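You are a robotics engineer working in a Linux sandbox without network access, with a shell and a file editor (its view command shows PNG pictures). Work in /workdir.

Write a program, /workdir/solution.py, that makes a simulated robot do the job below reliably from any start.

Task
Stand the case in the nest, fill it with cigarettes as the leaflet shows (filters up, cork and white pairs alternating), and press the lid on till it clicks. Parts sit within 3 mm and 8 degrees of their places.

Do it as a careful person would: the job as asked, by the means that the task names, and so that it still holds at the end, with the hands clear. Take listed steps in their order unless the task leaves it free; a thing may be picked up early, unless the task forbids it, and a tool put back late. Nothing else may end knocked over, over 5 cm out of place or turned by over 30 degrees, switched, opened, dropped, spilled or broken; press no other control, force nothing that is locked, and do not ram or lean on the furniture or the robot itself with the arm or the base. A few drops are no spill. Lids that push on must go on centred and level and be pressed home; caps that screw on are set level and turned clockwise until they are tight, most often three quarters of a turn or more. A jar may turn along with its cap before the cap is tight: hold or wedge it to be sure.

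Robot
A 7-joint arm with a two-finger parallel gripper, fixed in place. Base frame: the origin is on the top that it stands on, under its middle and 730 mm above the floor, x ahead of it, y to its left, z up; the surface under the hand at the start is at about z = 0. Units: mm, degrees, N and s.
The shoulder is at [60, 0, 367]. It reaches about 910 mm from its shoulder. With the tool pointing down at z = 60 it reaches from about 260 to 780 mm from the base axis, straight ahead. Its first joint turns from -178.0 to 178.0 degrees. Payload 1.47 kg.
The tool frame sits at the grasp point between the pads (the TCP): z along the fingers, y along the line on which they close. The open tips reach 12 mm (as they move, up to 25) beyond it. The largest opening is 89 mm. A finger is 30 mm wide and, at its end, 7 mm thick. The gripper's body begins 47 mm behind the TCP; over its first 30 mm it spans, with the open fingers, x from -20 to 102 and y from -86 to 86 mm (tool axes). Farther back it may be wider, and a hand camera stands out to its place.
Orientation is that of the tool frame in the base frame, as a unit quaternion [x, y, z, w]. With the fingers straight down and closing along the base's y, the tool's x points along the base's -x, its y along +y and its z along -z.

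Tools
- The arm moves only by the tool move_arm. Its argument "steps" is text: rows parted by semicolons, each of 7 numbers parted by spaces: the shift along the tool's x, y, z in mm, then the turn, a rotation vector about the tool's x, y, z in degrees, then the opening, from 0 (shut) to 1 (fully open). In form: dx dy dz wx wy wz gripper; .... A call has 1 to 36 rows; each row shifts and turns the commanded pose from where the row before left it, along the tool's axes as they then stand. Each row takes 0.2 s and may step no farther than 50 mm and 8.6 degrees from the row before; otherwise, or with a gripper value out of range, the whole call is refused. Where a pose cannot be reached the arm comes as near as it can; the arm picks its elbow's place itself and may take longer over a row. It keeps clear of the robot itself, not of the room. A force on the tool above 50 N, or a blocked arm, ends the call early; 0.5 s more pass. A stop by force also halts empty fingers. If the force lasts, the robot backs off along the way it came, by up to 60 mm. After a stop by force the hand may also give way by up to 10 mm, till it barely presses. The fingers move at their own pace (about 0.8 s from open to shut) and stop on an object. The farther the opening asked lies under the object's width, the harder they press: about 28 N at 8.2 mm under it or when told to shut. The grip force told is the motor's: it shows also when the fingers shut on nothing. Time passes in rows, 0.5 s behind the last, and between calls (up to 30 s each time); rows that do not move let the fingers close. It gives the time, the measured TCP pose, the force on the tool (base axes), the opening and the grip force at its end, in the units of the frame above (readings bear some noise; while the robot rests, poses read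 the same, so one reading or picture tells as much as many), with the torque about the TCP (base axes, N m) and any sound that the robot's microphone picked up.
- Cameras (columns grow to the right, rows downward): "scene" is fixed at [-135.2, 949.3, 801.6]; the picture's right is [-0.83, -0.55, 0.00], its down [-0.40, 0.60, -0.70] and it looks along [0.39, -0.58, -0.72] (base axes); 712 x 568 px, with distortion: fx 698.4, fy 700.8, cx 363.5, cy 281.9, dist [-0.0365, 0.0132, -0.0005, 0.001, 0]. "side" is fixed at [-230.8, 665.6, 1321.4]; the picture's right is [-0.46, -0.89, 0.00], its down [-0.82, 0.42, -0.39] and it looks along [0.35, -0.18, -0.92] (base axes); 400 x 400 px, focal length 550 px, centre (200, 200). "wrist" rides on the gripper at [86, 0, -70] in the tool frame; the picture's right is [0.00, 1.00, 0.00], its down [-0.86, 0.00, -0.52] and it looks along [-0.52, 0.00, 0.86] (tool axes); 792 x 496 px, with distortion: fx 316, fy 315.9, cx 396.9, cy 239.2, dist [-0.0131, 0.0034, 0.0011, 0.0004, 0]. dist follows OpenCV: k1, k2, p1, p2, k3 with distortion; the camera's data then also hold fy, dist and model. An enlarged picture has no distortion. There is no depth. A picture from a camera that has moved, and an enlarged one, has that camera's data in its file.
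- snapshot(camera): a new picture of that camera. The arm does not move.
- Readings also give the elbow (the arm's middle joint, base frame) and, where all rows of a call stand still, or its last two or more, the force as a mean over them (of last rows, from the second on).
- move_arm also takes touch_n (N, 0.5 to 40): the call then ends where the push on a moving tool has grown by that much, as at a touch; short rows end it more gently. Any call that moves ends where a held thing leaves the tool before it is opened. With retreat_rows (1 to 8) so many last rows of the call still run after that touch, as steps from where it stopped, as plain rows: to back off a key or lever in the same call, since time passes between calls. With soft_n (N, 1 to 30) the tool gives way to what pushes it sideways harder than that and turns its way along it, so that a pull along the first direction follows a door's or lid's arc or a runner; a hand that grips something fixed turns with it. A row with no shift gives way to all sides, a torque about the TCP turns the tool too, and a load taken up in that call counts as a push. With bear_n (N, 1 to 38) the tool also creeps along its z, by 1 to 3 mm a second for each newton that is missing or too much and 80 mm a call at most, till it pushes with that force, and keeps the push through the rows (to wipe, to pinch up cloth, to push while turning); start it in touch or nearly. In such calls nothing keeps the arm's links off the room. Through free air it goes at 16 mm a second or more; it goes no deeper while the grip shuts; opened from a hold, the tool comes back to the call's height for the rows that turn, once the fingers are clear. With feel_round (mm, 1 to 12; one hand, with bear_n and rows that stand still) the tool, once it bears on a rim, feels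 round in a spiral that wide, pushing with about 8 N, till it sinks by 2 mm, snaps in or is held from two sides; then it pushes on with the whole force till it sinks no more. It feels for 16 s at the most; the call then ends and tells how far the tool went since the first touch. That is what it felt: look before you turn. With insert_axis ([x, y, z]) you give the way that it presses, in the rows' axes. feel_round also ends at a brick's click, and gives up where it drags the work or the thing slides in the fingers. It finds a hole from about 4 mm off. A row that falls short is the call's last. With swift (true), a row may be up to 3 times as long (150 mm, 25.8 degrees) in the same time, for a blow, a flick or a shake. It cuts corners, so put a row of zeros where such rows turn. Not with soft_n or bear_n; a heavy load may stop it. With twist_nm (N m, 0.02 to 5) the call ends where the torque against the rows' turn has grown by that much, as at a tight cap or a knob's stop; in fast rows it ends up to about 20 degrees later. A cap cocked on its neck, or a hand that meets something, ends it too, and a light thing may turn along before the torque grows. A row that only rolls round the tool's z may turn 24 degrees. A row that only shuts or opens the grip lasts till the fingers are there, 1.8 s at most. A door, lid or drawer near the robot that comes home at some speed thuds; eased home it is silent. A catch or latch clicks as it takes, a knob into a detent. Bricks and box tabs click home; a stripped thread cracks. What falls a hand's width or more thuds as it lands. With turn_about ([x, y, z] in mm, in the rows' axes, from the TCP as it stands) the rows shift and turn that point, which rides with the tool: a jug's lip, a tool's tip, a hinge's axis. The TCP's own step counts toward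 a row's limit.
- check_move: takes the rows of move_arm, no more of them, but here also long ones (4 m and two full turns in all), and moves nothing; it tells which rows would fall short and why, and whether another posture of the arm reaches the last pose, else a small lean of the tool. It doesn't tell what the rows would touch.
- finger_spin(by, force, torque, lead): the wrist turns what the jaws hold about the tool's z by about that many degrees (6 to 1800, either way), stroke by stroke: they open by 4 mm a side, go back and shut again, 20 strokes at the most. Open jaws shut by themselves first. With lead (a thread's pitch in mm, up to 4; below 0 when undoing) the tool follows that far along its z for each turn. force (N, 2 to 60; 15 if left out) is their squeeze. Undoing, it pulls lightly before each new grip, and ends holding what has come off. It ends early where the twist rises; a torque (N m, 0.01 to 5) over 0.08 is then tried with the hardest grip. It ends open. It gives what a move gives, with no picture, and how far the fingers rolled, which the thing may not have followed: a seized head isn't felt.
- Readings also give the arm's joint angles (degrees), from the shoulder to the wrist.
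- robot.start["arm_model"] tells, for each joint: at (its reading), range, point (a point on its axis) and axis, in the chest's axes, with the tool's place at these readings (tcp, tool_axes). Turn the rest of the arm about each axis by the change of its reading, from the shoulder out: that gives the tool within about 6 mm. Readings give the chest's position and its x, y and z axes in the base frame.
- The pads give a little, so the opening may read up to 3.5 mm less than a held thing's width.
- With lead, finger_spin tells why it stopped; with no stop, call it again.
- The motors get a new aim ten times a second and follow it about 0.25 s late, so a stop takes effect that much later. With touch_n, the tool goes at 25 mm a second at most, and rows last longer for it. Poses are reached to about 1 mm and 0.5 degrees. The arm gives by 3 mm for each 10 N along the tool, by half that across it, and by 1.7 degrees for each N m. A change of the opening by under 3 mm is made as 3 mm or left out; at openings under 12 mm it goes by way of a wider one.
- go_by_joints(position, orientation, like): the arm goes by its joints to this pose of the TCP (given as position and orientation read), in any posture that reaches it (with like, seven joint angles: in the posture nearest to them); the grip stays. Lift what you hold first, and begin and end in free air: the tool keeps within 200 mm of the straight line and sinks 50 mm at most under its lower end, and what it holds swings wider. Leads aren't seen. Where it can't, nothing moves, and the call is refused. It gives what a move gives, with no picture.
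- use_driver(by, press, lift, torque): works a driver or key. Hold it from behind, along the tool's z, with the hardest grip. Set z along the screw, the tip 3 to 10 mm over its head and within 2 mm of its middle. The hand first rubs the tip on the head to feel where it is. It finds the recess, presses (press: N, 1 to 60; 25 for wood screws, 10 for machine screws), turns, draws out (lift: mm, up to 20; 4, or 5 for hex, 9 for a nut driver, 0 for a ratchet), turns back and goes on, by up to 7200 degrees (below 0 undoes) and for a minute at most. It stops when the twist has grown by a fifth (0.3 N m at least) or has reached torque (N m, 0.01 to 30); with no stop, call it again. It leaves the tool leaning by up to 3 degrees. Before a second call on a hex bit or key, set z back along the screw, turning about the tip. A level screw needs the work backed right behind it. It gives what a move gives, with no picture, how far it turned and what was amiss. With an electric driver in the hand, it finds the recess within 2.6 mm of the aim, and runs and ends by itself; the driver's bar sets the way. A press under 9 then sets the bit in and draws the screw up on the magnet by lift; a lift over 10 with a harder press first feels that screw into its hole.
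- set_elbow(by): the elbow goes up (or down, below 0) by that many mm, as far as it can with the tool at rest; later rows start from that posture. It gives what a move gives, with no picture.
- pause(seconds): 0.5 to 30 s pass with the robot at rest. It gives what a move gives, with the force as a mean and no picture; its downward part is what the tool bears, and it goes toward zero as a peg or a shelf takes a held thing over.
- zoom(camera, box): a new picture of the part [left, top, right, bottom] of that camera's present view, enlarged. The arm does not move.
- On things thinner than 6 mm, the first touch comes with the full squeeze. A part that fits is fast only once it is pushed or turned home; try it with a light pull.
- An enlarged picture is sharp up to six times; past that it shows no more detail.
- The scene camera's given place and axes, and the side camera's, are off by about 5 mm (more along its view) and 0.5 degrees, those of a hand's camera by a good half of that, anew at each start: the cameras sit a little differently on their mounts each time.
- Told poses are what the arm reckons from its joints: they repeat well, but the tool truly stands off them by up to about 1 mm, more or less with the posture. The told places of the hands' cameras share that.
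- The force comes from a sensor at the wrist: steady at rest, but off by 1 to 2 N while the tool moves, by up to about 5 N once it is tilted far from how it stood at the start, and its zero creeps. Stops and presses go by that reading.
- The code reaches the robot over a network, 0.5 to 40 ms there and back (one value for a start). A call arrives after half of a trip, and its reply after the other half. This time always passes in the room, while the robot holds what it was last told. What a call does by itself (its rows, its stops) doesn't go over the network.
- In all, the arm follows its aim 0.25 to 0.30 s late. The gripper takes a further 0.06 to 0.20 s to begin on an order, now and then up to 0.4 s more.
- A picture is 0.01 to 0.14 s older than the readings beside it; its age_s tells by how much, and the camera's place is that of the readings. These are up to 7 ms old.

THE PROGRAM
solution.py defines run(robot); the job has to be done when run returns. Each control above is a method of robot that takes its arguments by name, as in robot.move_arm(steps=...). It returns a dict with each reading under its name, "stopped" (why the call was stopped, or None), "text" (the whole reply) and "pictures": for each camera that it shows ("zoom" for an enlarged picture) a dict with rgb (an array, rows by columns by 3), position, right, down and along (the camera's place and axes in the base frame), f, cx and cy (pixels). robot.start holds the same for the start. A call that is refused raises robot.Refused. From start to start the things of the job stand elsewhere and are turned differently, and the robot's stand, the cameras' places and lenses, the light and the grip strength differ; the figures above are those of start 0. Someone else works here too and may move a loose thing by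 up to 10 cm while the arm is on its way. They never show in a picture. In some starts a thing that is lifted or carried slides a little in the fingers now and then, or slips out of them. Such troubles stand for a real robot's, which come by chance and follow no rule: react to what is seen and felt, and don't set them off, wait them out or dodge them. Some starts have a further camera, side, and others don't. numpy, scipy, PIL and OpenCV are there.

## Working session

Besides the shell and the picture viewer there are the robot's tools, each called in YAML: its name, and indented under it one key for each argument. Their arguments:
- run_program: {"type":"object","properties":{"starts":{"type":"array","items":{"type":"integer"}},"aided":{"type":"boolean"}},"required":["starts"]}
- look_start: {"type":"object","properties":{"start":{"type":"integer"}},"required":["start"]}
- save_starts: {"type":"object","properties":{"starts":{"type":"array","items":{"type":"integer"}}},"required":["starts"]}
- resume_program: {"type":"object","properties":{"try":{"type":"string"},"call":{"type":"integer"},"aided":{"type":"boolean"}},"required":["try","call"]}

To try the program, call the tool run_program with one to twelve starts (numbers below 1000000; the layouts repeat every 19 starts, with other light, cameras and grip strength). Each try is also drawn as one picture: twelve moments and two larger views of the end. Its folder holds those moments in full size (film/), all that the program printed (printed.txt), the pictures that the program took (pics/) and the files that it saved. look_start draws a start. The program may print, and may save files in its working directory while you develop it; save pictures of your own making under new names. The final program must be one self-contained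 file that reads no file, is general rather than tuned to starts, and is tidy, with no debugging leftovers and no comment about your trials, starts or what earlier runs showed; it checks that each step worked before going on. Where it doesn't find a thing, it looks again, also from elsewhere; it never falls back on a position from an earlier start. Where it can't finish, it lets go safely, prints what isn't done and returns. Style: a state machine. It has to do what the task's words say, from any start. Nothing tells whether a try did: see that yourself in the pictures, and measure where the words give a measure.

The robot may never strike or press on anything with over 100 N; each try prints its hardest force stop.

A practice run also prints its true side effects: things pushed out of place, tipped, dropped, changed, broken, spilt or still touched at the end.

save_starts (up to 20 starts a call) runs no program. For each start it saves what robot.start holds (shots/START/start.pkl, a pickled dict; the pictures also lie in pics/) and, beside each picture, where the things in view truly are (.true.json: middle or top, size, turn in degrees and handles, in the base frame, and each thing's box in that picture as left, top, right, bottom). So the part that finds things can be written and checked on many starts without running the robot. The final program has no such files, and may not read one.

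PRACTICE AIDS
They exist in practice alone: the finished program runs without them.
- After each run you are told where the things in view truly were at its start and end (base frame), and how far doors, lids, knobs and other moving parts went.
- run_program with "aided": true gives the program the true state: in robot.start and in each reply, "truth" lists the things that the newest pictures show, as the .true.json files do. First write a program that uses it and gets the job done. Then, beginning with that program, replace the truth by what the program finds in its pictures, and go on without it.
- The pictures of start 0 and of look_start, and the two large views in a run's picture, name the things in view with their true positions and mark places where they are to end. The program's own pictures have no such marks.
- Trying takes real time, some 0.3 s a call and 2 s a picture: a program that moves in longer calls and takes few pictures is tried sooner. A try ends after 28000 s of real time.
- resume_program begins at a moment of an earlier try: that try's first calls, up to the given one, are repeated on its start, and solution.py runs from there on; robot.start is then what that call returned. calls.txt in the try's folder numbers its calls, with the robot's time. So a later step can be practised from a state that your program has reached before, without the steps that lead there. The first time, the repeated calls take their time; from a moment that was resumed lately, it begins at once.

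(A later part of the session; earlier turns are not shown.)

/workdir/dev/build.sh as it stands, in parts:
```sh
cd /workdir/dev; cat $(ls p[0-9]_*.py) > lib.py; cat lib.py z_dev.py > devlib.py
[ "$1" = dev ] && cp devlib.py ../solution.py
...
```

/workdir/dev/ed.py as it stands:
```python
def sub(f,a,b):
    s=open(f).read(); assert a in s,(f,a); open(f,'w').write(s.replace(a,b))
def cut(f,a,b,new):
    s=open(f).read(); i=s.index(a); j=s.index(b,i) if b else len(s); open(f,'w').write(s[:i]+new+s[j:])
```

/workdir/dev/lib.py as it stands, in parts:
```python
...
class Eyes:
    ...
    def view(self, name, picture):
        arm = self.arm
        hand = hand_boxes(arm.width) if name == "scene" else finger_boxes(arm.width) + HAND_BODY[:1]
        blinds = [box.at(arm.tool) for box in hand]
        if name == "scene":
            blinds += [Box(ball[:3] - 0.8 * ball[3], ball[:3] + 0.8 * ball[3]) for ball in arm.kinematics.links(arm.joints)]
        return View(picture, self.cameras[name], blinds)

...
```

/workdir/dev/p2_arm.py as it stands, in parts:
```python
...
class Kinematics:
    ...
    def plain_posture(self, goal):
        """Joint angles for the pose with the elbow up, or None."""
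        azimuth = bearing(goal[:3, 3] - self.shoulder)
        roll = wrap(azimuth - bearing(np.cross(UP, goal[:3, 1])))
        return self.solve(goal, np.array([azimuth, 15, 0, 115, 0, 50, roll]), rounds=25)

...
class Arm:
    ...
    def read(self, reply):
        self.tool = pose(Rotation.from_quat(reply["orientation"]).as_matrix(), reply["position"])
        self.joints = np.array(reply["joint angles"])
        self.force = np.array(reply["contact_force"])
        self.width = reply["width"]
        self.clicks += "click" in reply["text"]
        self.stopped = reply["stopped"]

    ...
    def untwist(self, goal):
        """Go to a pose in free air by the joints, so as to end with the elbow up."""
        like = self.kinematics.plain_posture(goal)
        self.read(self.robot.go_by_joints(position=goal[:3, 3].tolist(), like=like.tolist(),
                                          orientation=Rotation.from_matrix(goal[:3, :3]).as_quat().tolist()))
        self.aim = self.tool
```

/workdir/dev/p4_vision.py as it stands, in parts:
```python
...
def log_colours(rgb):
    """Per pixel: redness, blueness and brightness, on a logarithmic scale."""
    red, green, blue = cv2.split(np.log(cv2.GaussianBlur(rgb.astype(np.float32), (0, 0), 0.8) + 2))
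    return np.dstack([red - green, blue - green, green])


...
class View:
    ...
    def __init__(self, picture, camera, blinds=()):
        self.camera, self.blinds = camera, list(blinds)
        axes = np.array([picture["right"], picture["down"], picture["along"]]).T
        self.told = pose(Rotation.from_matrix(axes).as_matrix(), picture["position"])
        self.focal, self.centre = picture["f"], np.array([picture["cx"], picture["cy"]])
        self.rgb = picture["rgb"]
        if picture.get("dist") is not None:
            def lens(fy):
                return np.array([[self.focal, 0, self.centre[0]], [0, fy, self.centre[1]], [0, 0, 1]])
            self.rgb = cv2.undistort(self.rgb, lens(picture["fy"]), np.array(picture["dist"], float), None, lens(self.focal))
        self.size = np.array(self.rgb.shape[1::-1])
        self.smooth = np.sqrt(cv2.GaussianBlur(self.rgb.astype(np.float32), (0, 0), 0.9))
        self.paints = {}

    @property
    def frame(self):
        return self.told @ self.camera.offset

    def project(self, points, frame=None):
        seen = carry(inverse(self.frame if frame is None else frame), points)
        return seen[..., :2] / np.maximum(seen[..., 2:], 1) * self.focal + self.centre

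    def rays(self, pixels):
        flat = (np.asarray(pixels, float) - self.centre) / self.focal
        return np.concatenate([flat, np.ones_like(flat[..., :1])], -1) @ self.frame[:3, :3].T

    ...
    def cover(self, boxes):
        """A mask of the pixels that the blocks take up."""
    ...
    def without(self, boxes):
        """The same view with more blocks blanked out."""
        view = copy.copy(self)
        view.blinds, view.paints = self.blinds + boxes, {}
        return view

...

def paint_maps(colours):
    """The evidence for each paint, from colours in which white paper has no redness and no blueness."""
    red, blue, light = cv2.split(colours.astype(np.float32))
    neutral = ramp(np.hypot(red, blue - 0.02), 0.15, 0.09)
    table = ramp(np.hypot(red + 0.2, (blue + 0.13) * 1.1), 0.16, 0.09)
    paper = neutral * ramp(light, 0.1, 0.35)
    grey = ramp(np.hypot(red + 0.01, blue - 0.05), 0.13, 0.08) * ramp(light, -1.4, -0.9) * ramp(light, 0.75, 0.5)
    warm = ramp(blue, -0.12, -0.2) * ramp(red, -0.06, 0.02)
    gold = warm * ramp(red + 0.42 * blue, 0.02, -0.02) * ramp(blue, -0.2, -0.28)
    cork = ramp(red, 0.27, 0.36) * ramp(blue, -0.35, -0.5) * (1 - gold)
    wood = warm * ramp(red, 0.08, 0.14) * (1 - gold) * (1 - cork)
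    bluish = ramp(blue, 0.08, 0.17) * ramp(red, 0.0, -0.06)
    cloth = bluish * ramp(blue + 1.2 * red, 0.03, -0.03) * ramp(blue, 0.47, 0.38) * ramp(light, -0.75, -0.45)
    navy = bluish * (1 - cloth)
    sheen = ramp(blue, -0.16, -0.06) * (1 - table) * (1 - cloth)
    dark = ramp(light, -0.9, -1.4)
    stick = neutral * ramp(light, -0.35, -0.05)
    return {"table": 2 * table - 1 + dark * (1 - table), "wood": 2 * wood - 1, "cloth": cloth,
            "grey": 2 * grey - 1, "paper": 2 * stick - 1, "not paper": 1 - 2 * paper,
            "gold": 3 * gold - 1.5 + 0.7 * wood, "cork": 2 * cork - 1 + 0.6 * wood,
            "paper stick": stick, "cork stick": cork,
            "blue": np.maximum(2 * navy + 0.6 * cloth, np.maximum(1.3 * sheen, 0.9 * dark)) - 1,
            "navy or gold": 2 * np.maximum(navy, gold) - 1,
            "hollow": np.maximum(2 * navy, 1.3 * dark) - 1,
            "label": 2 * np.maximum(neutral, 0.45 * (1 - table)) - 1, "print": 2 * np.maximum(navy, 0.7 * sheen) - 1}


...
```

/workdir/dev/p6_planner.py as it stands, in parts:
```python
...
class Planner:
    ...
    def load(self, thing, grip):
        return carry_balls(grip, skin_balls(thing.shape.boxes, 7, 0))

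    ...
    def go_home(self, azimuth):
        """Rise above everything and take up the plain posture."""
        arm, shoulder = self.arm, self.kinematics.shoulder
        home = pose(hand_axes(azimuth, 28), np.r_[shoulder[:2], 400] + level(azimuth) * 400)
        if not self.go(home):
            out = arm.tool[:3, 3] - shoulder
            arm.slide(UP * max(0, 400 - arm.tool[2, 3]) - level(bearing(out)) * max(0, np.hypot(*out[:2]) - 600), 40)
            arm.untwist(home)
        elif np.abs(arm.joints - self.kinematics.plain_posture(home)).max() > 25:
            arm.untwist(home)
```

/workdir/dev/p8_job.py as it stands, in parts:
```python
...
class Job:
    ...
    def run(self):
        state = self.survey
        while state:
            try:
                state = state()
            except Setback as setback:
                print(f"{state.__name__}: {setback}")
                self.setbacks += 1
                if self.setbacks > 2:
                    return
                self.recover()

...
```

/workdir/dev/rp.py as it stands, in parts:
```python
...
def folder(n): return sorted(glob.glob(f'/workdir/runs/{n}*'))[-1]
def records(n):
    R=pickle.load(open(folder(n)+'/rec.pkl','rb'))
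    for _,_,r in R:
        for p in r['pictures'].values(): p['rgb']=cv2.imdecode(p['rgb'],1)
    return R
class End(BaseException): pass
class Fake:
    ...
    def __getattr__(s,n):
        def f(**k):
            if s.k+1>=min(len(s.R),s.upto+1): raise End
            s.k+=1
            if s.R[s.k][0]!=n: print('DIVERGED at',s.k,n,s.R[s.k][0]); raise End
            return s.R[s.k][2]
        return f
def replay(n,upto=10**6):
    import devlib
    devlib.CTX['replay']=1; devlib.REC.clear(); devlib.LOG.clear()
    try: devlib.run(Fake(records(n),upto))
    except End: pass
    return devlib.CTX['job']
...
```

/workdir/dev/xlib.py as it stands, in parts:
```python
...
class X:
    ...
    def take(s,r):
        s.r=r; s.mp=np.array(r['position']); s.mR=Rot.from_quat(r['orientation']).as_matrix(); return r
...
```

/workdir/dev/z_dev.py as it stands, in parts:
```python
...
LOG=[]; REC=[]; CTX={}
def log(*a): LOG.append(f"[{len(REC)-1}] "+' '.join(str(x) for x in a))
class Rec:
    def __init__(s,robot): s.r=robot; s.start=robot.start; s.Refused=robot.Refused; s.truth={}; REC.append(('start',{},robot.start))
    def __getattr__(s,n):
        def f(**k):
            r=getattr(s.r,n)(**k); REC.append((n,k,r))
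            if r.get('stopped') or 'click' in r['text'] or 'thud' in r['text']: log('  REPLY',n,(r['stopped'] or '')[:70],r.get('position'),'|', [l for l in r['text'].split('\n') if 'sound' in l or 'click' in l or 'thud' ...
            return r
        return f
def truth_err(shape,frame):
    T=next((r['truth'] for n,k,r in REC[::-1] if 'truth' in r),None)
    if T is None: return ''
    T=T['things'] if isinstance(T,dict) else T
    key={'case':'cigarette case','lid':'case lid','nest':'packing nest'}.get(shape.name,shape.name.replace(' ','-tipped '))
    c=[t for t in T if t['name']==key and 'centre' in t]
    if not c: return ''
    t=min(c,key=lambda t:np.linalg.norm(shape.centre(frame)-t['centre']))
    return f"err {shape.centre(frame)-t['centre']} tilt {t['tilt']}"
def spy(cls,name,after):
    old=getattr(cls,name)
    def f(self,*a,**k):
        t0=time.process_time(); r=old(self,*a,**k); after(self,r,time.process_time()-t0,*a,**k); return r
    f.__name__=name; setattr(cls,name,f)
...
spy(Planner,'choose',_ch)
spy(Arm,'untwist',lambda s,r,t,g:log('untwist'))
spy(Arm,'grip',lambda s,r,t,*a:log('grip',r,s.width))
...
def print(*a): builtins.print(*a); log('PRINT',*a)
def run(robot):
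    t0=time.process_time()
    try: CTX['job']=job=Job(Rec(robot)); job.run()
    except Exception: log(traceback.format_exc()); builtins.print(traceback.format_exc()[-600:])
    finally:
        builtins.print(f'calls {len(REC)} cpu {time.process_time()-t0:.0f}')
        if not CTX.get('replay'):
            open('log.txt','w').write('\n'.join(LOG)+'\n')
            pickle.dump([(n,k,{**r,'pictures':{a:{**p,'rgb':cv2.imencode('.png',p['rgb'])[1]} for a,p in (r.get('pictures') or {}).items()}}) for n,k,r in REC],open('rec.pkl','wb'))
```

```bash
cd /workdir/dev; python - <<'E'
from ed import sub,cut
f='p4_vision.py'
sub(f,'''        self.smooth = np.sqrt(cv2.GaussianBlur(self.rgb.astype(np.float32), (0, 0), 0.9))
        self.paints = {}
''','''        self.paints = {}

    @functools.cached_property
    def smooth(self):
        return np.sqrt(cv2.GaussianBlur(self.rgb.astype(np.float32), (0, 0), 0.9))

    @functools.cached_property
    def known(self):
        """A mask of the pixels that tell something about the things."""
        known = ~self.cover(self.blinds)
        known[[0, -1]] = known[:, [0, -1]] = False
        return known
''')
s=open(f).read()
a=s.index('        view.blinds, view.paints = self.blinds + boxes, {}'); b=s.index('def paint_maps')
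s=s[:a]+'''        view.blinds, view.known = self.blinds + boxes, self.known & ~self.cover(boxes)
        return view

    def sample(self, paint, pixels):
        """For each pixel, from -1 to 1: how much it speaks for that paint; 0 where nothing can be told."""
        if not self.paints:
            maps = paint_maps(log_colours(self.rgb) - self.camera.table - (0.2, 0.13, 0))
            self.paints.update({name: np.int8(np.round(80 * evidence)) for name, evidence in maps.items()})
        spots = np.clip(pixels + 0.5, 0, self.size - 1).astype(np.intp)
        index = spots[..., 1] * self.size[0] + spots[..., 0]
        return self.paints[paint].take(index) * self.known.take(index) / np.float32(80)


'''+s[b:]
open(f,'w').write(s)
f='p2_arm.py'
sub(f,'''        """Go to a pose in free air by the joints, so as to end with the elbow up."""
        like = self.kinematics.plain_posture(goal)
        self.read(self.robot.go_by_joints(position=goal[:3, 3].tolist(), like=like.tolist(),
                                          orientation=Rotation.from_matrix(goal[:3, :3]).as_quat().tolist()))
        self.aim = self.tool
''','''        """Go to a pose in free air by the joints, so as to end with the elbow up; False if that is refused."""
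        like = self.kinematics.plain_posture(goal)
        try:
            self.read(self.robot.go_by_joints(position=goal[:3, 3].tolist(), like=like.tolist(),
                                              orientation=Rotation.from_matrix(goal[:3, :3]).as_quat().tolist()))
        except self.robot.Refused:
            return False
        self.aim = self.tool
        return True
''')
sub('p6_planner.py','.max() > 25:','.max() > 45:')
sub('p8_job.py','self.setbacks > 2','self.setbacks > 4')
f='z_dev.py'
s=open(f).read()
a=s.index('def log('); b=s.index('def truth_err')
s=s[:a]+'''def log(*a):
    LOG.append(f"[{len(REC)-1}] "+' '.join(str(x) for x in a))
    if not CTX.get('replay'): open('log.txt','a').write(LOG[-1]+'\\n')
def keep(n,k,r):
    REC.append(n)
    if 'truth' in r: CTX['truth']=r['truth']
    if not CTX.get('replay'):
        with open('rec.pkl','ab') as f: pickle.dump((n,k,{**r,'pictures':{a:{**p,'rgb':cv2.imencode('.png',p['rgb'])[1]} for a,p in (r.get('pictures') or {}).items()}}),f)
class Rec:
    def __init__(s,robot): s.r=robot; s.start=robot.start; s.Refused=robot.Refused; keep('start',{},robot.start)
    def __getattr__(s,n):
        def f(**k):
            try: r=getattr(s.r,n)(**k)
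            except s.Refused as e: keep(n,k,{'refused':str(e)}); log('REFUSED',n,e); raise
            keep(n,k,r)
            snd=[l for l in r['text'].split('\\n') if 'sound' in l or 'click' in l or 'thud' in l]
            if r.get('stopped') or snd: log('  REPLY',n,(r['stopped'] or '').replace('the force on the tool changed by as much as was asked','touch')[:90],r.get('position'),'|',snd, r.get('contact_force'),r.get('width'))
            return r
        return f
'''+s[b:]
s=s.replace("T=next((r['truth'] for n,k,r in REC[::-1] if 'truth' in r),None)","T=CTX.get('truth')")
s=s[:s.index("        builtins.print(f'calls")]+'''        import resource
        builtins.print(f'calls {len(REC)} cpu {time.process_time()-t0:.0f} mem {resource.getrusage(0).ru_maxrss//1000}')
'''
s=s.replace("spy(Arm,'untwist',lambda s,r,t,g:log('untwist'))","spy(Arm,'untwist',lambda s,r,t,g:log('untwist',r))")
open(f,'w').write(s)
f='rp.py'
s=open(f).read()
a=s.index('def records'); b=s.index('class End')
s=s[:a]+'''def records(n,upto=10**6,decode=True):
    R=[]
    with open(folder(n)+'/rec.pkl','rb') as f:
        while len(R)<=upto:
            try: r=pickle.load(f)
            except EOFError: break
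            R+=r if isinstance(r,list) else [r]
    for _,_,r in R:
        if decode:
            for p in r['pictures'].values(): p['rgb']=cv2.imdecode(p['rgb'],1)
    return R
'''+s[b:]
s=s.replace("            return s.R[s.k][2]\n","            if 'refused' in s.R[s.k][2]: raise s.Refused(s.R[s.k][2]['refused'])\n            return s.R[s.k][2]\n").replace("Fake(records(n),upto)","Fake(records(n,upto),upto)")
open(f,'w').write(s)
E
sh build.sh dev; python - <<'E'
import resource,time
import rp
t=time.time()
j=rp.replay('013',30)
print(resource.getrusage(0).ru_maxrss/1e3,time.time()-t)
E
```

```text
DIVERGED at 17 move_arm set_elbow
calls 17 cpu 23 mem 298
298.4 23.723557949066162
```

run_program:
  starts: [0,1,3,4,5,6,7]
  aided: true

```text
start 0: the program ran to its end; ended at 372 s after 242 calls; force stops 0; side effects: none; picture: runs/015_start0/film.png
truly, at the start (base frame, mm): packing nest middle [264.0, 480.0, 18.0], turned -153.0 degrees; cigarette case middle [237.0, 216.0, 47.0], turned -38.0 degrees; cork-tipped cigarette middle [225.0, 730.0, 61.0], turned 90.0 degrees; cork-tipped cigarette middle [225.0, 675.0, 61.0], turned 90.0 degrees; cork-tipped cigarette middle [225.0, 620.0, 61.0], turned 90.0 degrees; cork-tipped cigarette middle [305.0, 730.0, 61.0], turned 90.0 degrees; cork-tipped cigarette middle [305.0, 675.0, 61.0], turned 90.0 degrees; cork-tipped cigarette middle [305.0, 620.0, 61.0], turned 90.0 degrees; white-tipped cigarette middle [305.0, 275.0, 61.0], turned 90.0 degrees; white-tipped cigarette middle [305.0, 225.0, 61.0], turned 90.0 degrees; white-tipped cigarette middle [305.0, 175.0, 61.0], turned 90.0 degrees; white-tipped cigarette middle [305.0, 125.0, 61.0], turned 90.0 degrees; case lid middle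 [380.0, 94.0, 18.0], turned -85.0 degrees
truly, at the end (base frame, mm): packing nest middle [264.0, 480.0, 18.0], turned -153.0 degrees; cigarette case middle [265.0, 479.0, 50.0], turned -153.0 degrees; cork-tipped cigarette middle [290.0, 485.0, 68.0], turned 99.0 degrees; cork-tipped cigarette middle [267.0, 473.0, 68.0], turned 87.0 degrees; cork-tipped cigarette middle [245.0, 463.0, 68.0], turned 86.0 degrees; cork-tipped cigarette middle [284.0, 496.0, 68.0], turned 101.0 degrees; cork-tipped cigarette middle [261.0, 485.0, 68.0], turned 90.0 degrees; cork-tipped cigarette middle [240.0, 474.0, 68.0], turned 86.0 degrees; white-tipped cigarette middle [305.0, 275.0, 61.0], turned 90.0 degrees; white-tipped cigarette middle [305.0, 225.0, 61.0], turned 90.0 degrees; white-tipped cigarette middle [305.0, 175.0, 61.0], turned 90.0 degrees; white-tipped cigarette middle [257.0, 469.0, 68.0], turned 116.0 degrees; case lid middle [380.0, 94.0, 18.0], turned -85.0 degrees; white tip stand middle [265.0, 200.0, 23.0], turned -90.0 degrees; case leaflet middle [534.0, 347.0, 133.0], turned -88.0 degrees
fill: the cork cigarette is not where it was seen
fill: the white cigarette is not where it was seen
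fill: the white cigarette cannot be taken
fill: the white cigarette is not to be found
fill: the white cigarette is not to be found
calls 243 cpu 77 mem 245

start 1: the program ran to its end; ended at 465 s after 293 calls; force stops 0; side effects: none; picture: runs/015_start1/film.png
truly, at the start (base frame, mm): packing nest middle [235.0, 339.0, 18.0], turned 83.0 degrees; cigarette case middle [269.0, 160.0, 47.0], turned -79.0 degrees; cork-tipped cigarette middle [218.0, 614.0, 61.0], turned 93.0 degrees; cork-tipped cigarette middle [220.0, 559.0, 61.0], turned 93.0 degrees; cork-tipped cigarette middle [223.0, 504.0, 61.0], turned 93.0 degrees; cork-tipped cigarette middle [298.0, 618.0, 61.0], turned 93.0 degrees; cork-tipped cigarette middle [300.0, 563.0, 61.0], turned 93.0 degrees; cork-tipped cigarette middle [303.0, 508.0, 61.0], turned 93.0 degrees; white-tipped cigarette middle [355.0, 131.0, 61.0], turned 75.0 degrees; white-tipped cigarette middle [342.0, 83.0, 61.0], turned 75.0 degrees; white-tipped cigarette middle [330.0, 35.0, 61.0], turned 75.0 degrees; white-tipped cigarette middle [317.0, -14.0, 61.0], turned 75.0 degrees; case lid middle [390.0, 0.0, 24.0], turned -49.0 degrees; white tip stand middle [297.0, 69.0, 23.0], turned -105.0 degrees; case leaflet middle [563.0, 319.0, 133.0], turned -89.0 degrees; filter flannel middle [375.0, -153.0, 20.0], its own corners [[363.0, -158.0, 1.0], [298.0, -240.0, 10.0], [328.0, -241.0, 41.0], [498.0, -91.0, 1.0]], 26% lying open
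truly, at the end (base frame, mm): packing nest middle [235.0, 339.0, 18.0], turned 83.0 degrees; cigarette case middle [236.0, 339.0, 50.0], turned -97.0 degrees; cork-tipped cigarette middle [232.0, 365.0, 68.0], turned 85.0 degrees; cork-tipped cigarette middle [230.0, 339.0, 68.0], turned 83.0 degrees; cork-tipped cigarette middle [227.0, 314.0, 68.0], turned 83.0 degrees; cork-tipped cigarette middle [296.0, 618.0, 61.0], turned 93.0 degrees; cork-tipped cigarette middle [243.0, 338.0, 68.0], turned 68.0 degrees; cork-tipped cigarette middle [240.0, 313.0, 68.0], turned 97.0 degrees; white-tipped cigarette middle [355.0, 131.0, 61.0], turned 75.0 degrees; white-tipped cigarette middle [342.0, 83.0, 61.0], turned 75.0 degrees; white-tipped cigarette middle [330.0, 35.0, 61.0], turned 75.0 degrees; white-tipped cigarette middle [317.0, -14.0, 61.0], turned 75.0 degrees; case lid middle [390.0, 0.0, 24.0], turned -49.0 degrees; case leaflet middle [563.0, 319.0, 133.0], turned -89.0 degrees; filter flannel middle [375.0, -153.0, 20.0], its own corners [[363.0, -158.0, 1.0], [298.0, -240.0, 10.0], [328.0, -241.0, 41.0], [498.0, -91.0, 1.0]], 26% lying open; white tip stand middle [297.0, 69.0, 23.0], turned -105.0 degrees
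calibrate: the nest is not where it was seen
fill: the cork cigarette does not go in
fill: the cork cigarette is not to be found
fill: the cork cigarette is not to be found
fill: the cork cigarette is not to be found
calls 294 cpu 71 mem 258

start 3: the program ran to its end; ended at 287 s after 207 calls; force stops 0; side effects: none; picture: runs/015_start3/film.png
truly, at the start (base frame, mm): packing nest middle [225.0, 371.0, 18.0], turned 95.0 degrees; cigarette case middle [308.0, 724.0, 47.0], turned 3.0 degrees; cork-tipped cigarette middle [325.0, 120.0, 61.0], turned -90.0 degrees; cork-tipped cigarette middle [325.0, 175.0, 61.0], turned -90.0 degrees; cork-tipped cigarette middle [325.0, 230.0, 61.0], turned -90.0 degrees; cork-tipped cigarette middle [245.0, 120.0, 61.0], turned -90.0 degrees; cork-tipped cigarette middle [245.0, 175.0, 61.0], turned -90.0 degrees; cork-tipped cigarette middle [245.0, 230.0, 61.0], turned -90.0 degrees; white-tipped cigarette middle [249.0, 576.0, 61.0], turned -88.0 degrees; white-tipped cigarette middle [247.0, 626.0, 61.0], turned -88.0 degrees; white-tipped cigarette middle [245.0, 676.0, 61.0], turned -88.0 degrees; white-tipped cigarette middle [243.0, 726.0, 61.0], turned -88.0 degrees; case lid middle [382.0, 612.0, 25.0], turned 79.0 degrees; case leaflet middle [4.0, 440.0, 133.0], turned 95.0 degrees; cork tip stand middle [285.0, 175.0, 23.0], turned 90.0 degrees; white tip stand middle [286.0, 653.0, 23.0], turned 92.0 degrees
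truly, at the end (base frame, mm): packing nest middle [225.0, 371.0, 18.0], turned 95.0 degrees; cigarette case middle [225.0, 372.0, 50.0], turned -85.0 degrees; cork-tipped cigarette middle [219.0, 372.0, 68.0], turned -53.0 degrees; cork-tipped cigarette middle [221.0, 347.0, 68.0], turned -52.0 degrees; cork-tipped cigarette middle [234.0, 348.0, 68.0], turned -68.0 degrees; cork-tipped cigarette middle [216.0, 396.0, 68.0], turned -53.0 degrees; cork-tipped cigarette middle [229.0, 398.0, 68.0], turned -69.0 degrees; cork-tipped cigarette middle [231.0, 373.0, 68.0], turned -69.0 degrees; white-tipped cigarette middle [218.0, 385.0, 68.0], turned -101.0 degrees; white-tipped cigarette middle [247.0, 626.0, 61.0], turned -88.0 degrees; white-tipped cigarette middle [245.0, 676.0, 61.0], turned -88.0 degrees; white-tipped cigarette middle [243.0, 726.0, 61.0], turned -88.0 degrees; case lid middle [384.0, 613.0, 25.0], turned 81.0 degrees; cork tip stand middle [285.0, 174.0, 23.0], turned 90.0 degrees; case leaflet middle [4.0, 440.0, 133.0], turned 95.0 degrees; muslin middle [287.0, -40.0, 22.0], its own corners [[280.0, -76.0, 1.0], [187.0, -72.0, 20.0], [351.0, -40.0, 42.0], [421.0, -56.0, 5.0]], 20% lying open
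seat_case: the case cannot be taken
fill: the white cigarette is not where it was seen
fill: the white cigarette cannot be taken
fill: the white cigarette cannot be taken
fill: the white cigarette cannot be taken
calls 208 cpu 46 mem 237

start 4: the program ran to its end; ended at 378 s after 251 calls; force stops 0; side effects: none; picture: runs/015_start4/film.png
truly, at the start (base frame, mm): packing nest middle [216.0, 423.0, 18.0], turned 44.0 degrees; cigarette case middle [190.0, 193.0, 47.0], turned -56.0 degrees; cork-tipped cigarette middle [225.0, 730.0, 61.0], turned 90.0 degrees; cork-tipped cigarette middle [225.0, 675.0, 61.0], turned 90.0 degrees; cork-tipped cigarette middle [225.0, 620.0, 61.0], turned 90.0 degrees; cork-tipped cigarette middle [305.0, 730.0, 61.0], turned 90.0 degrees; cork-tipped cigarette middle [305.0, 675.0, 61.0], turned 90.0 degrees; cork-tipped cigarette middle [305.0, 620.0, 61.0], turned 90.0 degrees; white-tipped cigarette middle [305.0, 275.0, 61.0], turned 90.0 degrees; white-tipped cigarette middle [305.0, 225.0, 61.0], turned 90.0 degrees; white-tipped cigarette middle [305.0, 175.0, 61.0], turned 90.0 degrees; white-tipped cigarette middle [305.0, 125.0, 61.0], turned 90.0 degrees; case lid middle [342.0, 76.0, 24.0], turned -163.0 degrees; white tip stand middle [265.0, 200.0, 23.0], turned -90.0 degrees; filter flannel middle [375.0, -53.0, 20.0], its own corners [[363.0, -58.0, 1.0], [298.0, -140.0, 10.0], [328.0, -141.0, 41.0], [498.0, 9.0, 1.0]], 26% lying open; case leaflet middle [545.0, 387.0, 133.0], turned -87.0 degrees
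truly, at the end (base frame, mm): packing nest middle [216.0, 424.0, 18.0], turned 44.0 degrees; cigarette case middle [216.0, 424.0, 50.0], turned 44.0 degrees; cork-tipped cigarette middle [203.0, 403.0, 68.0], turned 48.0 degrees; cork-tipped cigarette middle [221.0, 421.0, 68.0], turned 89.0 degrees; cork-tipped cigarette middle [239.0, 438.0, 68.0], turned 90.0 degrees; cork-tipped cigarette middle [194.0, 412.0, 68.0], turned 59.0 degrees; cork-tipped cigarette middle [211.0, 430.0, 68.0], turned 90.0 degrees; cork-tipped cigarette middle [230.0, 447.0, 68.0], turned 89.0 degrees; white-tipped cigarette middle [202.0, 420.0, 68.0], turned 117.0 degrees; white-tipped cigarette middle [211.0, 411.0, 68.0], turned 118.0 degrees; white-tipped cigarette middle [220.0, 438.0, 68.0], turned 137.0 degrees; white-tipped cigarette middle [229.0, 429.0, 68.0], turned 136.0 degrees; case lid middle [216.0, 424.0, 98.0], turned 45.0 degrees; white tip stand middle [265.0, 200.0, 23.0], turned -90.0 degrees; cork tip stand middle [266.0, 675.0, 23.0], turned -90.0 degrees; case leaflet middle [545.0, 387.0, 133.0], turned -87.0 degrees
10 122.24136013499785 [-1.  -2.7 10.5] 0
20 121.44136013499786 [-3.1 -8.  21.1] 0
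30 121.34136013499784 [-3.7 -9.5 28.1] 0
38 121.24136013499785 [ -4.6 -13.7  38.4] 0
(np.float64(1.3492932713625272), np.float64(1.2930997278782428), np.float64(0.795232252245062))
calls 252 cpu 50 mem 240

start 5: the program ran to its end; ended at 484 s after 327 calls; force stops 0; side effects: none; picture: runs/015_start5/film.png
truly, at the start (base frame, mm): packing nest middle [504.0, 165.0, 18.0], turned -13.0 degrees; cigarette case middle [365.0, -145.0, 18.0], turned 17.0 degrees; cork-tipped cigarette middle [672.0, 413.0, 61.0], turned 42.0 degrees; cork-tipped cigarette middle [631.0, 377.0, 61.0], turned 42.0 degrees; cork-tipped cigarette middle [590.0, 340.0, 61.0], turned 42.0 degrees; cork-tipped cigarette middle [725.0, 353.0, 61.0], turned 42.0 degrees; cork-tipped cigarette middle [684.0, 317.0, 61.0], turned 42.0 degrees; cork-tipped cigarette middle [643.0, 281.0, 61.0], turned 42.0 degrees; white-tipped cigarette middle [424.0, 41.0, 61.0], turned 38.0 degrees; white-tipped cigarette middle [384.0, 11.0, 61.0], turned 38.0 degrees; white-tipped cigarette middle [345.0, -20.0, 61.0], turned 38.0 degrees; white-tipped cigarette middle [305.0, -50.0, 61.0], turned 38.0 degrees; case lid middle [344.0, 54.0, 29.0], turned -107.0 degrees; case leaflet middle [701.0, -5.0, 133.0], turned -136.0 degrees; white tip stand middle [340.0, 27.0, 23.0], turned -142.0 degrees; cork tip stand middle [658.0, 347.0, 23.0], turned -138.0 degrees
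truly, at the end (base frame, mm): packing nest middle [504.0, 165.0, 18.0], turned -13.0 degrees; cigarette case middle [504.0, 164.0, 50.0], turned -13.0 degrees; cork-tipped cigarette middle [527.0, 152.0, 68.0], turned 62.0 degrees; cork-tipped cigarette middle [502.0, 157.0, 68.0], turned 32.0 degrees; cork-tipped cigarette middle [478.0, 163.0, 68.0], turned 32.0 degrees; cork-tipped cigarette middle [530.0, 164.0, 68.0], turned 65.0 degrees; cork-tipped cigarette middle [506.0, 170.0, 68.0], turned 32.0 degrees; cork-tipped cigarette middle [481.0, 175.0, 68.0], turned 35.0 degrees; white-tipped cigarette middle [424.0, 41.0, 61.0], turned 38.0 degrees; white-tipped cigarette middle [384.0, 11.0, 61.0], turned 38.0 degrees; white-tipped cigarette middle [345.0, -20.0, 61.0], turned 38.0 degrees; white-tipped cigarette middle [305.0, -50.0, 61.0], turned 38.0 degrees; case lid middle [344.0, 54.0, 29.0], turned -107.0 degrees; case leaflet middle [701.0, -5.0, 133.0], turned -136.0 degrees; cork tip stand middle [657.0, 348.0, 23.0], turned -138.0 degrees; white tip stand middle [340.0, 27.0, 23.0], turned -142.0 degrees
fill: the cork cigarette is not where it was seen
fill: the cork cigarette is not to be found
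fill: the cork cigarette is not to be found
fill: the cork cigarette is not to be found
fill: the cork cigarette is not to be found
calls 328 cpu 80 mem 257

start 6: the program ran to its end; ended at 380 s after 244 calls; force stops 0; side effects: none; picture: runs/015_start6/film.png
truly, at the start (base frame, mm): packing nest middle [555.0, 98.0, 18.0], turned -125.0 degrees; cigarette case middle [506.0, -9.0, 23.0], turned 121.0 degrees; cork-tipped cigarette middle [683.0, 354.0, 61.0], turned 40.0 degrees; cork-tipped cigarette middle [641.0, 318.0, 61.0], turned 40.0 degrees; cork-tipped cigarette middle [599.0, 283.0, 61.0], turned 40.0 degrees; cork-tipped cigarette middle [734.0, 293.0, 61.0], turned 40.0 degrees; cork-tipped cigarette middle [692.0, 257.0, 61.0], turned 40.0 degrees; cork-tipped cigarette middle [650.0, 222.0, 61.0], turned 40.0 degrees; white-tipped cigarette middle [420.0, -43.0, 61.0], turned 37.0 degrees; white-tipped cigarette middle [380.0, -73.0, 61.0], turned 37.0 degrees; white-tipped cigarette middle [340.0, -103.0, 61.0], turned 37.0 degrees; white-tipped cigarette middle [300.0, -133.0, 61.0], turned 37.0 degrees; case lid middle [369.0, -162.0, 24.0], turned 76.0 degrees; white tip stand middle [336.0, -56.0, 23.0], turned -143.0 degrees; case leaflet middle [709.0, -51.0, 133.0], turned -133.0 degrees
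truly, at the end (base frame, mm): packing nest middle [555.0, 98.0, 18.0], turned -125.0 degrees; cigarette case middle [556.0, 98.0, 50.0], turned 55.0 degrees; cork-tipped cigarette middle [537.0, 81.0, 68.0], turned 25.0 degrees; cork-tipped cigarette middle [551.0, 101.0, 68.0], turned 26.0 degrees; cork-tipped cigarette middle [566.0, 123.0, 68.0], turned 25.0 degrees; cork-tipped cigarette middle [734.0, 293.0, 61.0], turned 40.0 degrees; cork-tipped cigarette middle [561.0, 94.0, 68.0], turned 25.0 degrees; cork-tipped cigarette middle [576.0, 115.0, 68.0], turned 25.0 degrees; white-tipped cigarette middle [420.0, -43.0, 61.0], turned 37.0 degrees; white-tipped cigarette middle [380.0, -73.0, 61.0], turned 37.0 degrees; white-tipped cigarette middle [340.0, -103.0, 61.0], turned 37.0 degrees; white-tipped cigarette middle [300.0, -133.0, 61.0], turned 37.0 degrees; case lid middle [369.0, -162.0, 24.0], turned 76.0 degrees; white tip stand middle [336.0, -56.0, 23.0], turned -143.0 degrees; cork tip stand middle [667.0, 288.0, 23.0], turned -140.0 degrees; case leaflet middle [709.0, -51.0, 133.0], turned -133.0 degrees
fill: the cork cigarette is not where it was seen
fill: the cork cigarette is not where it was seen
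fill: the cork cigarette is not where it was seen
fill: the cork cigarette cannot be taken
fill: the cork cigarette cannot be taken
calls 245 cpu 59 mem 258

start 7: the program ran to its end; ended at 113 s after 55 calls; force stops 0; side effects: none; picture: runs/015_start7/film.png
truly, at the start (base frame, mm): packing nest middle [269.0, 354.0, 18.0], turned -39.0 degrees; cigarette case middle [217.0, 72.0, 47.0], turned -155.0 degrees; cork-tipped cigarette middle [231.0, 621.0, 61.0], turned 86.0 degrees; cork-tipped cigarette middle [228.0, 566.0, 61.0], turned 86.0 degrees; cork-tipped cigarette middle [224.0, 511.0, 61.0], turned 86.0 degrees; cork-tipped cigarette middle [311.0, 615.0, 61.0], turned 86.0 degrees; cork-tipped cigarette middle [307.0, 560.0, 61.0], turned 86.0 degrees; cork-tipped cigarette middle [304.0, 505.0, 61.0], turned 86.0 degrees; white-tipped cigarette middle [328.0, 166.0, 61.0], turned 82.0 degrees; white-tipped cigarette middle [320.0, 117.0, 61.0], turned 82.0 degrees; white-tipped cigarette middle [313.0, 67.0, 61.0], turned 82.0 degrees; white-tipped cigarette middle [306.0, 18.0, 61.0], turned 82.0 degrees; case lid middle [376.0, 36.0, 24.0], turned -47.0 degrees; cork tip stand middle [267.0, 563.0, 23.0], turned -94.0 degrees
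truly, at the end (base frame, mm): packing nest middle [269.0, 354.0, 18.0], turned -39.0 degrees; cigarette case middle [217.0, 72.0, 47.0], turned -155.0 degrees; cork-tipped cigarette middle [231.0, 621.0, 61.0], turned 86.0 degrees; cork-tipped cigarette middle [228.0, 566.0, 61.0], turned 86.0 degrees; cork-tipped cigarette middle [224.0, 511.0, 61.0], turned 86.0 degrees; cork-tipped cigarette middle [311.0, 615.0, 61.0], turned 86.0 degrees; cork-tipped cigarette middle [307.0, 560.0, 61.0], turned 86.0 degrees; cork-tipped cigarette middle [304.0, 505.0, 61.0], turned 86.0 degrees; white-tipped cigarette middle [328.0, 166.0, 61.0], turned 82.0 degrees; white-tipped cigarette middle [320.0, 117.0, 61.0], turned 82.0 degrees; white-tipped cigarette middle [313.0, 67.0, 61.0], turned 82.0 degrees; white-tipped cigarette middle [306.0, 18.0, 61.0], turned 82.0 degrees; case lid middle [376.0, 36.0, 24.0], turned -47.0 degrees; white tip stand middle [277.0, 98.0, 23.0], turned -98.0 degrees; filter flannel middle [375.0, -153.0, 20.0], its own corners [[363.0, -158.0, 1.0], [298.0, -240.0, 10.0], [328.0, -241.0, 41.0], [498.0, -91.0, 1.0]], 26% lying open; case leaflet middle [549.0, 255.0, 133.0], turned -92.0 degrees
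seat_case: the case cannot be taken
seat_case: the case cannot be taken
seat_case: the case cannot be taken
seat_case: the case cannot be taken
seat_case: the case cannot be taken
calls 56 cpu 40 mem 240
```

```bash
cd /workdir/runs; tail -32 015_start4/log.txt | cut -c1-200; cd ../dev; python - <<'E'
import rp
R=rp.records('015_start4',decode=False)
for i in range(232,248):
    n,k,r=R[i]
    if n=='move_arm': print(i,{a:b for a,b in k.items() if a!='steps'},r['position'],r['contact_force'],r['width'], r['stopped'])
print(R[243][2]['text'][:1500]); print(R[243][2].keys())
E
```

```text
[197] confirm case [215.8 424.9  50.6] tilt 0.9 moved [ 0.  0. -0.] 0.1deg q0.83 m0.70 err [-0.2  0.9  0.6] tilt 0
[198]   held(2) white cigarette [211.3 411.4 144.6] tilt 0.9 moved [0.1 0.5 0.2] 0.1deg q0.95 m0.59 err [ 0.3 -0.6  0.6] tilt 1
[199] lowered white cigarette [211.4 412.7  44.1] [-0.2  0.3  0.3]
[201] let go
[202] confirm white cigarette [210.5 411.3  68.7] tilt 0.9 moved [-0.8 -0.   0.3] 0.4deg q1.00 m0.02 err [0.5 0.3 0.7] tilt 0
[202] choose white cigarette 24 w8 lean 0/1 head 44/74 to [202.4 421.   58.6] 0.1s
[204] confirm white cigarette [304.5 273.9  61. ] tilt 0.0 moved [ 0.6 -1.   0. ] 0.0deg q1.00 m0.67 err [-0.5 -1.1  0. ] tilt 0
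[206] grip True 7.4
[210] confirm case [215.9 424.7  50.6] tilt 0.9 moved [ 0.  -0.1 -0. ] 0.1deg q0.73 m0.65 err [-0.1  0.7  0.6] tilt 0
[211]   held(2) white cigarette [202.3 420.6 183. ] tilt 1.1 moved [0.2 0.1 1.1] 0.3deg q0.96 m0.68 err [ 0.3 -0.4  1. ] tilt 1
[214] confirm case [215.9 424.5  50.6] tilt 0.9 moved [ 0.1 -0.3 -0. ] 0.0deg q0.83 m0.66 err [-0.1  0.5  0.6] tilt 0
[215]   held(2) white cigarette [202.1 419.9 144.4] tilt 0.7 moved [ 0.2 -0.  -0.1] 0.1deg q0.91 m0.61 err [ 0.1 -1.1  0.4] tilt 1
[216] lowered white cigarette [201.3 419.1  43.8] [-0.1  0.4  0.3]
[218] let go
[219] confirm white cigarette [201.6 419.7  69. ] tilt 1.0 moved [-1.  -0.1  0.5] 0.5deg q0.89 m0.01 err [ 0.6 -0.3  1. ] tilt 0
[223] identify lid [342.   75.8  24.9] tilt 72.5 moved [-0.3  4.9  2.6] 7.4deg q0.77 m0.78 err [ 0.  -0.2  0.9] tilt 73
[223] choose lid 2 w72 lean 28/44 head -72/134 to [216.  424.1  74.6] 0.3s
[225] confirm lid [342.   76.   24.9] tilt 72.3 moved [-0.   0.2 -0.1] 0.5deg q0.93 m0.75 err [-0.   0.   0.9] tilt 73
[227] grip True 71.0
[231] confirm case [214.6 424.6  50.5] tilt 0.8 moved [-1.3  0.1 -0. ] 0.4deg q0.71 m0.72 err [-0.4  0.6  0.5] tilt 0
[232]   held(1) lid [216.5 424.6 152.9] tilt 2.5 moved [-0.5  0.5  1. ] 3.1deg q0.88 m0.94 err [-1.5  0.6  1.9] tilt 1
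[233]   REPLY move_arm stopped in row 12: touch; the commanded pose now lies on the row's line, as far along as t [203.4, 435.2, 120.2] | [] [-0.1, -0.6, 3.0] 72.5
[233] lowered lid [215.2 423.8  78.6] [-0.1 -0.6  3. ]
[235] let go
[239] identify lid [215.  424.7 100.8] tilt 1.8 moved [-0.1  1.1 -1.8] 1.7deg q0.82 m0.97 err [0.  0.7 1.8] tilt 0
[242]   REPLY move_arm stopped in row 7: touch; the commanded pose now lies on the row's line, as far along as th [215.3, 423.8, 147.1] | [] [0.1, -0.3, 0.8] 0.0
[243] PRINT 10 122.24136013499785 [-1.  -2.7 10.5] 0
[244] PRINT 20 121.44136013499786 [-3.1 -8.  21.1] 0
[245] PRINT 30 121.34136013499784 [-3.7 -9.5 28.1] 0
[246] PRINT 38 121.24136013499785 [ -4.6 -13.7  38.4] 0
[251] identify lid [215.8 424.9  99.8] tilt 1.4 moved [ 0.8  0.2 -1. ] 0.5deg q0.81 m0.99 err [-0.2  0.9  1.8] tilt 0
[251] PRINT (np.float64(1.3492932713625272), np.float64(1.2930997278782428), np.float64(0.795232252245062))
233 {'touch_n': 4} [203.4, 435.2, 120.2] [-0.1, -0.6, 3.0] 72.5 stopped in row 12: the force on the tool changed by as much as was asked; the commanded pose now lies on the row's line, as far along as the tool got
234 {} [203.3, 435.0, 119.2] [-0.1, 0.4, 0.0] 88.9 None
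235 {} [177.1, 459.9, 160.8] [0.3, 0.0, 0.2] 88.9 None
236 {} [224.8, 406.4, 226.5] [0.2, -0.5, 0.3] 88.9 None
238 {} [196.8, 416.6, 226.8] [0.3, 0.1, 0.3] 88.9 None
240 {} [196.7, 416.7, 226.8] [0.1, 0.4, 0.1] 0.0 None
241 {} [215.0, 423.7, 163.9] [-0.4, -0.4, -0.2] 0.0 None
242 {'touch_n': 4} [215.3, 423.8, 147.1] [0.1, -0.3, 0.8] 0.0 stopped in row 7: the force on the tool changed by as much as was asked; the commanded pose now lies on the row's line, as far along as the tool got
243 {'bear_n': 10} [215.3, 425.0, 146.6] [-1.0, -2.7, 10.5] 0.0 None
244 {'bear_n': 20} [214.8, 425.4, 145.8] [-3.1, -8.0, 21.1] 0.0 None
245 {'bear_n': 30} [214.6, 425.7, 145.7] [-3.7, -9.5, 28.1] 0.0 None
246 {'bear_n': 38} [213.9, 426.3, 145.6] [-4.6, -13.7, 38.4] 0.0 None
247 {} [215.4, 423.6, 190.7] [-0.1, 0.2, -0.6] 0.0 None
clock: 365.3
position: [215.3, 425.0, 146.6]
orientation: [0.926, 0.378, -0.001, -0.002]
contact_force: [-1.0, -2.7, 10.5]
mean force: [-1.01, -2.81, 9.69]
moment: [-0.1, 0.04, -0.01]
width: 0.0
gripper_force: 22.0
joint angles: [15.3, 25.0, 54.1, 130.8, -33.0, 38.7, 49.1]
elbow: [195.1, 80.9, 619.2]
joints allow a turn about the tool's z of: [140.0, -250.0]
chest position: [0.1, 0.1, 367.1]
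chest axes: [[1.0, 0.0, 0.0001], [0.0, 1.0, 0.0001], [-0.0001, -0.0001, 1.0]]
dict_keys(['stopped', 'text', 'clock', 'position', 'orientation', 'contact_force', 'mean force', 'moment', 'width', 'gripper_force', 'joint angles', 'elbow', "joints allow a turn about the tool's z of", 'chest position', 'chest axes', 'truth', 'pictures'])
```

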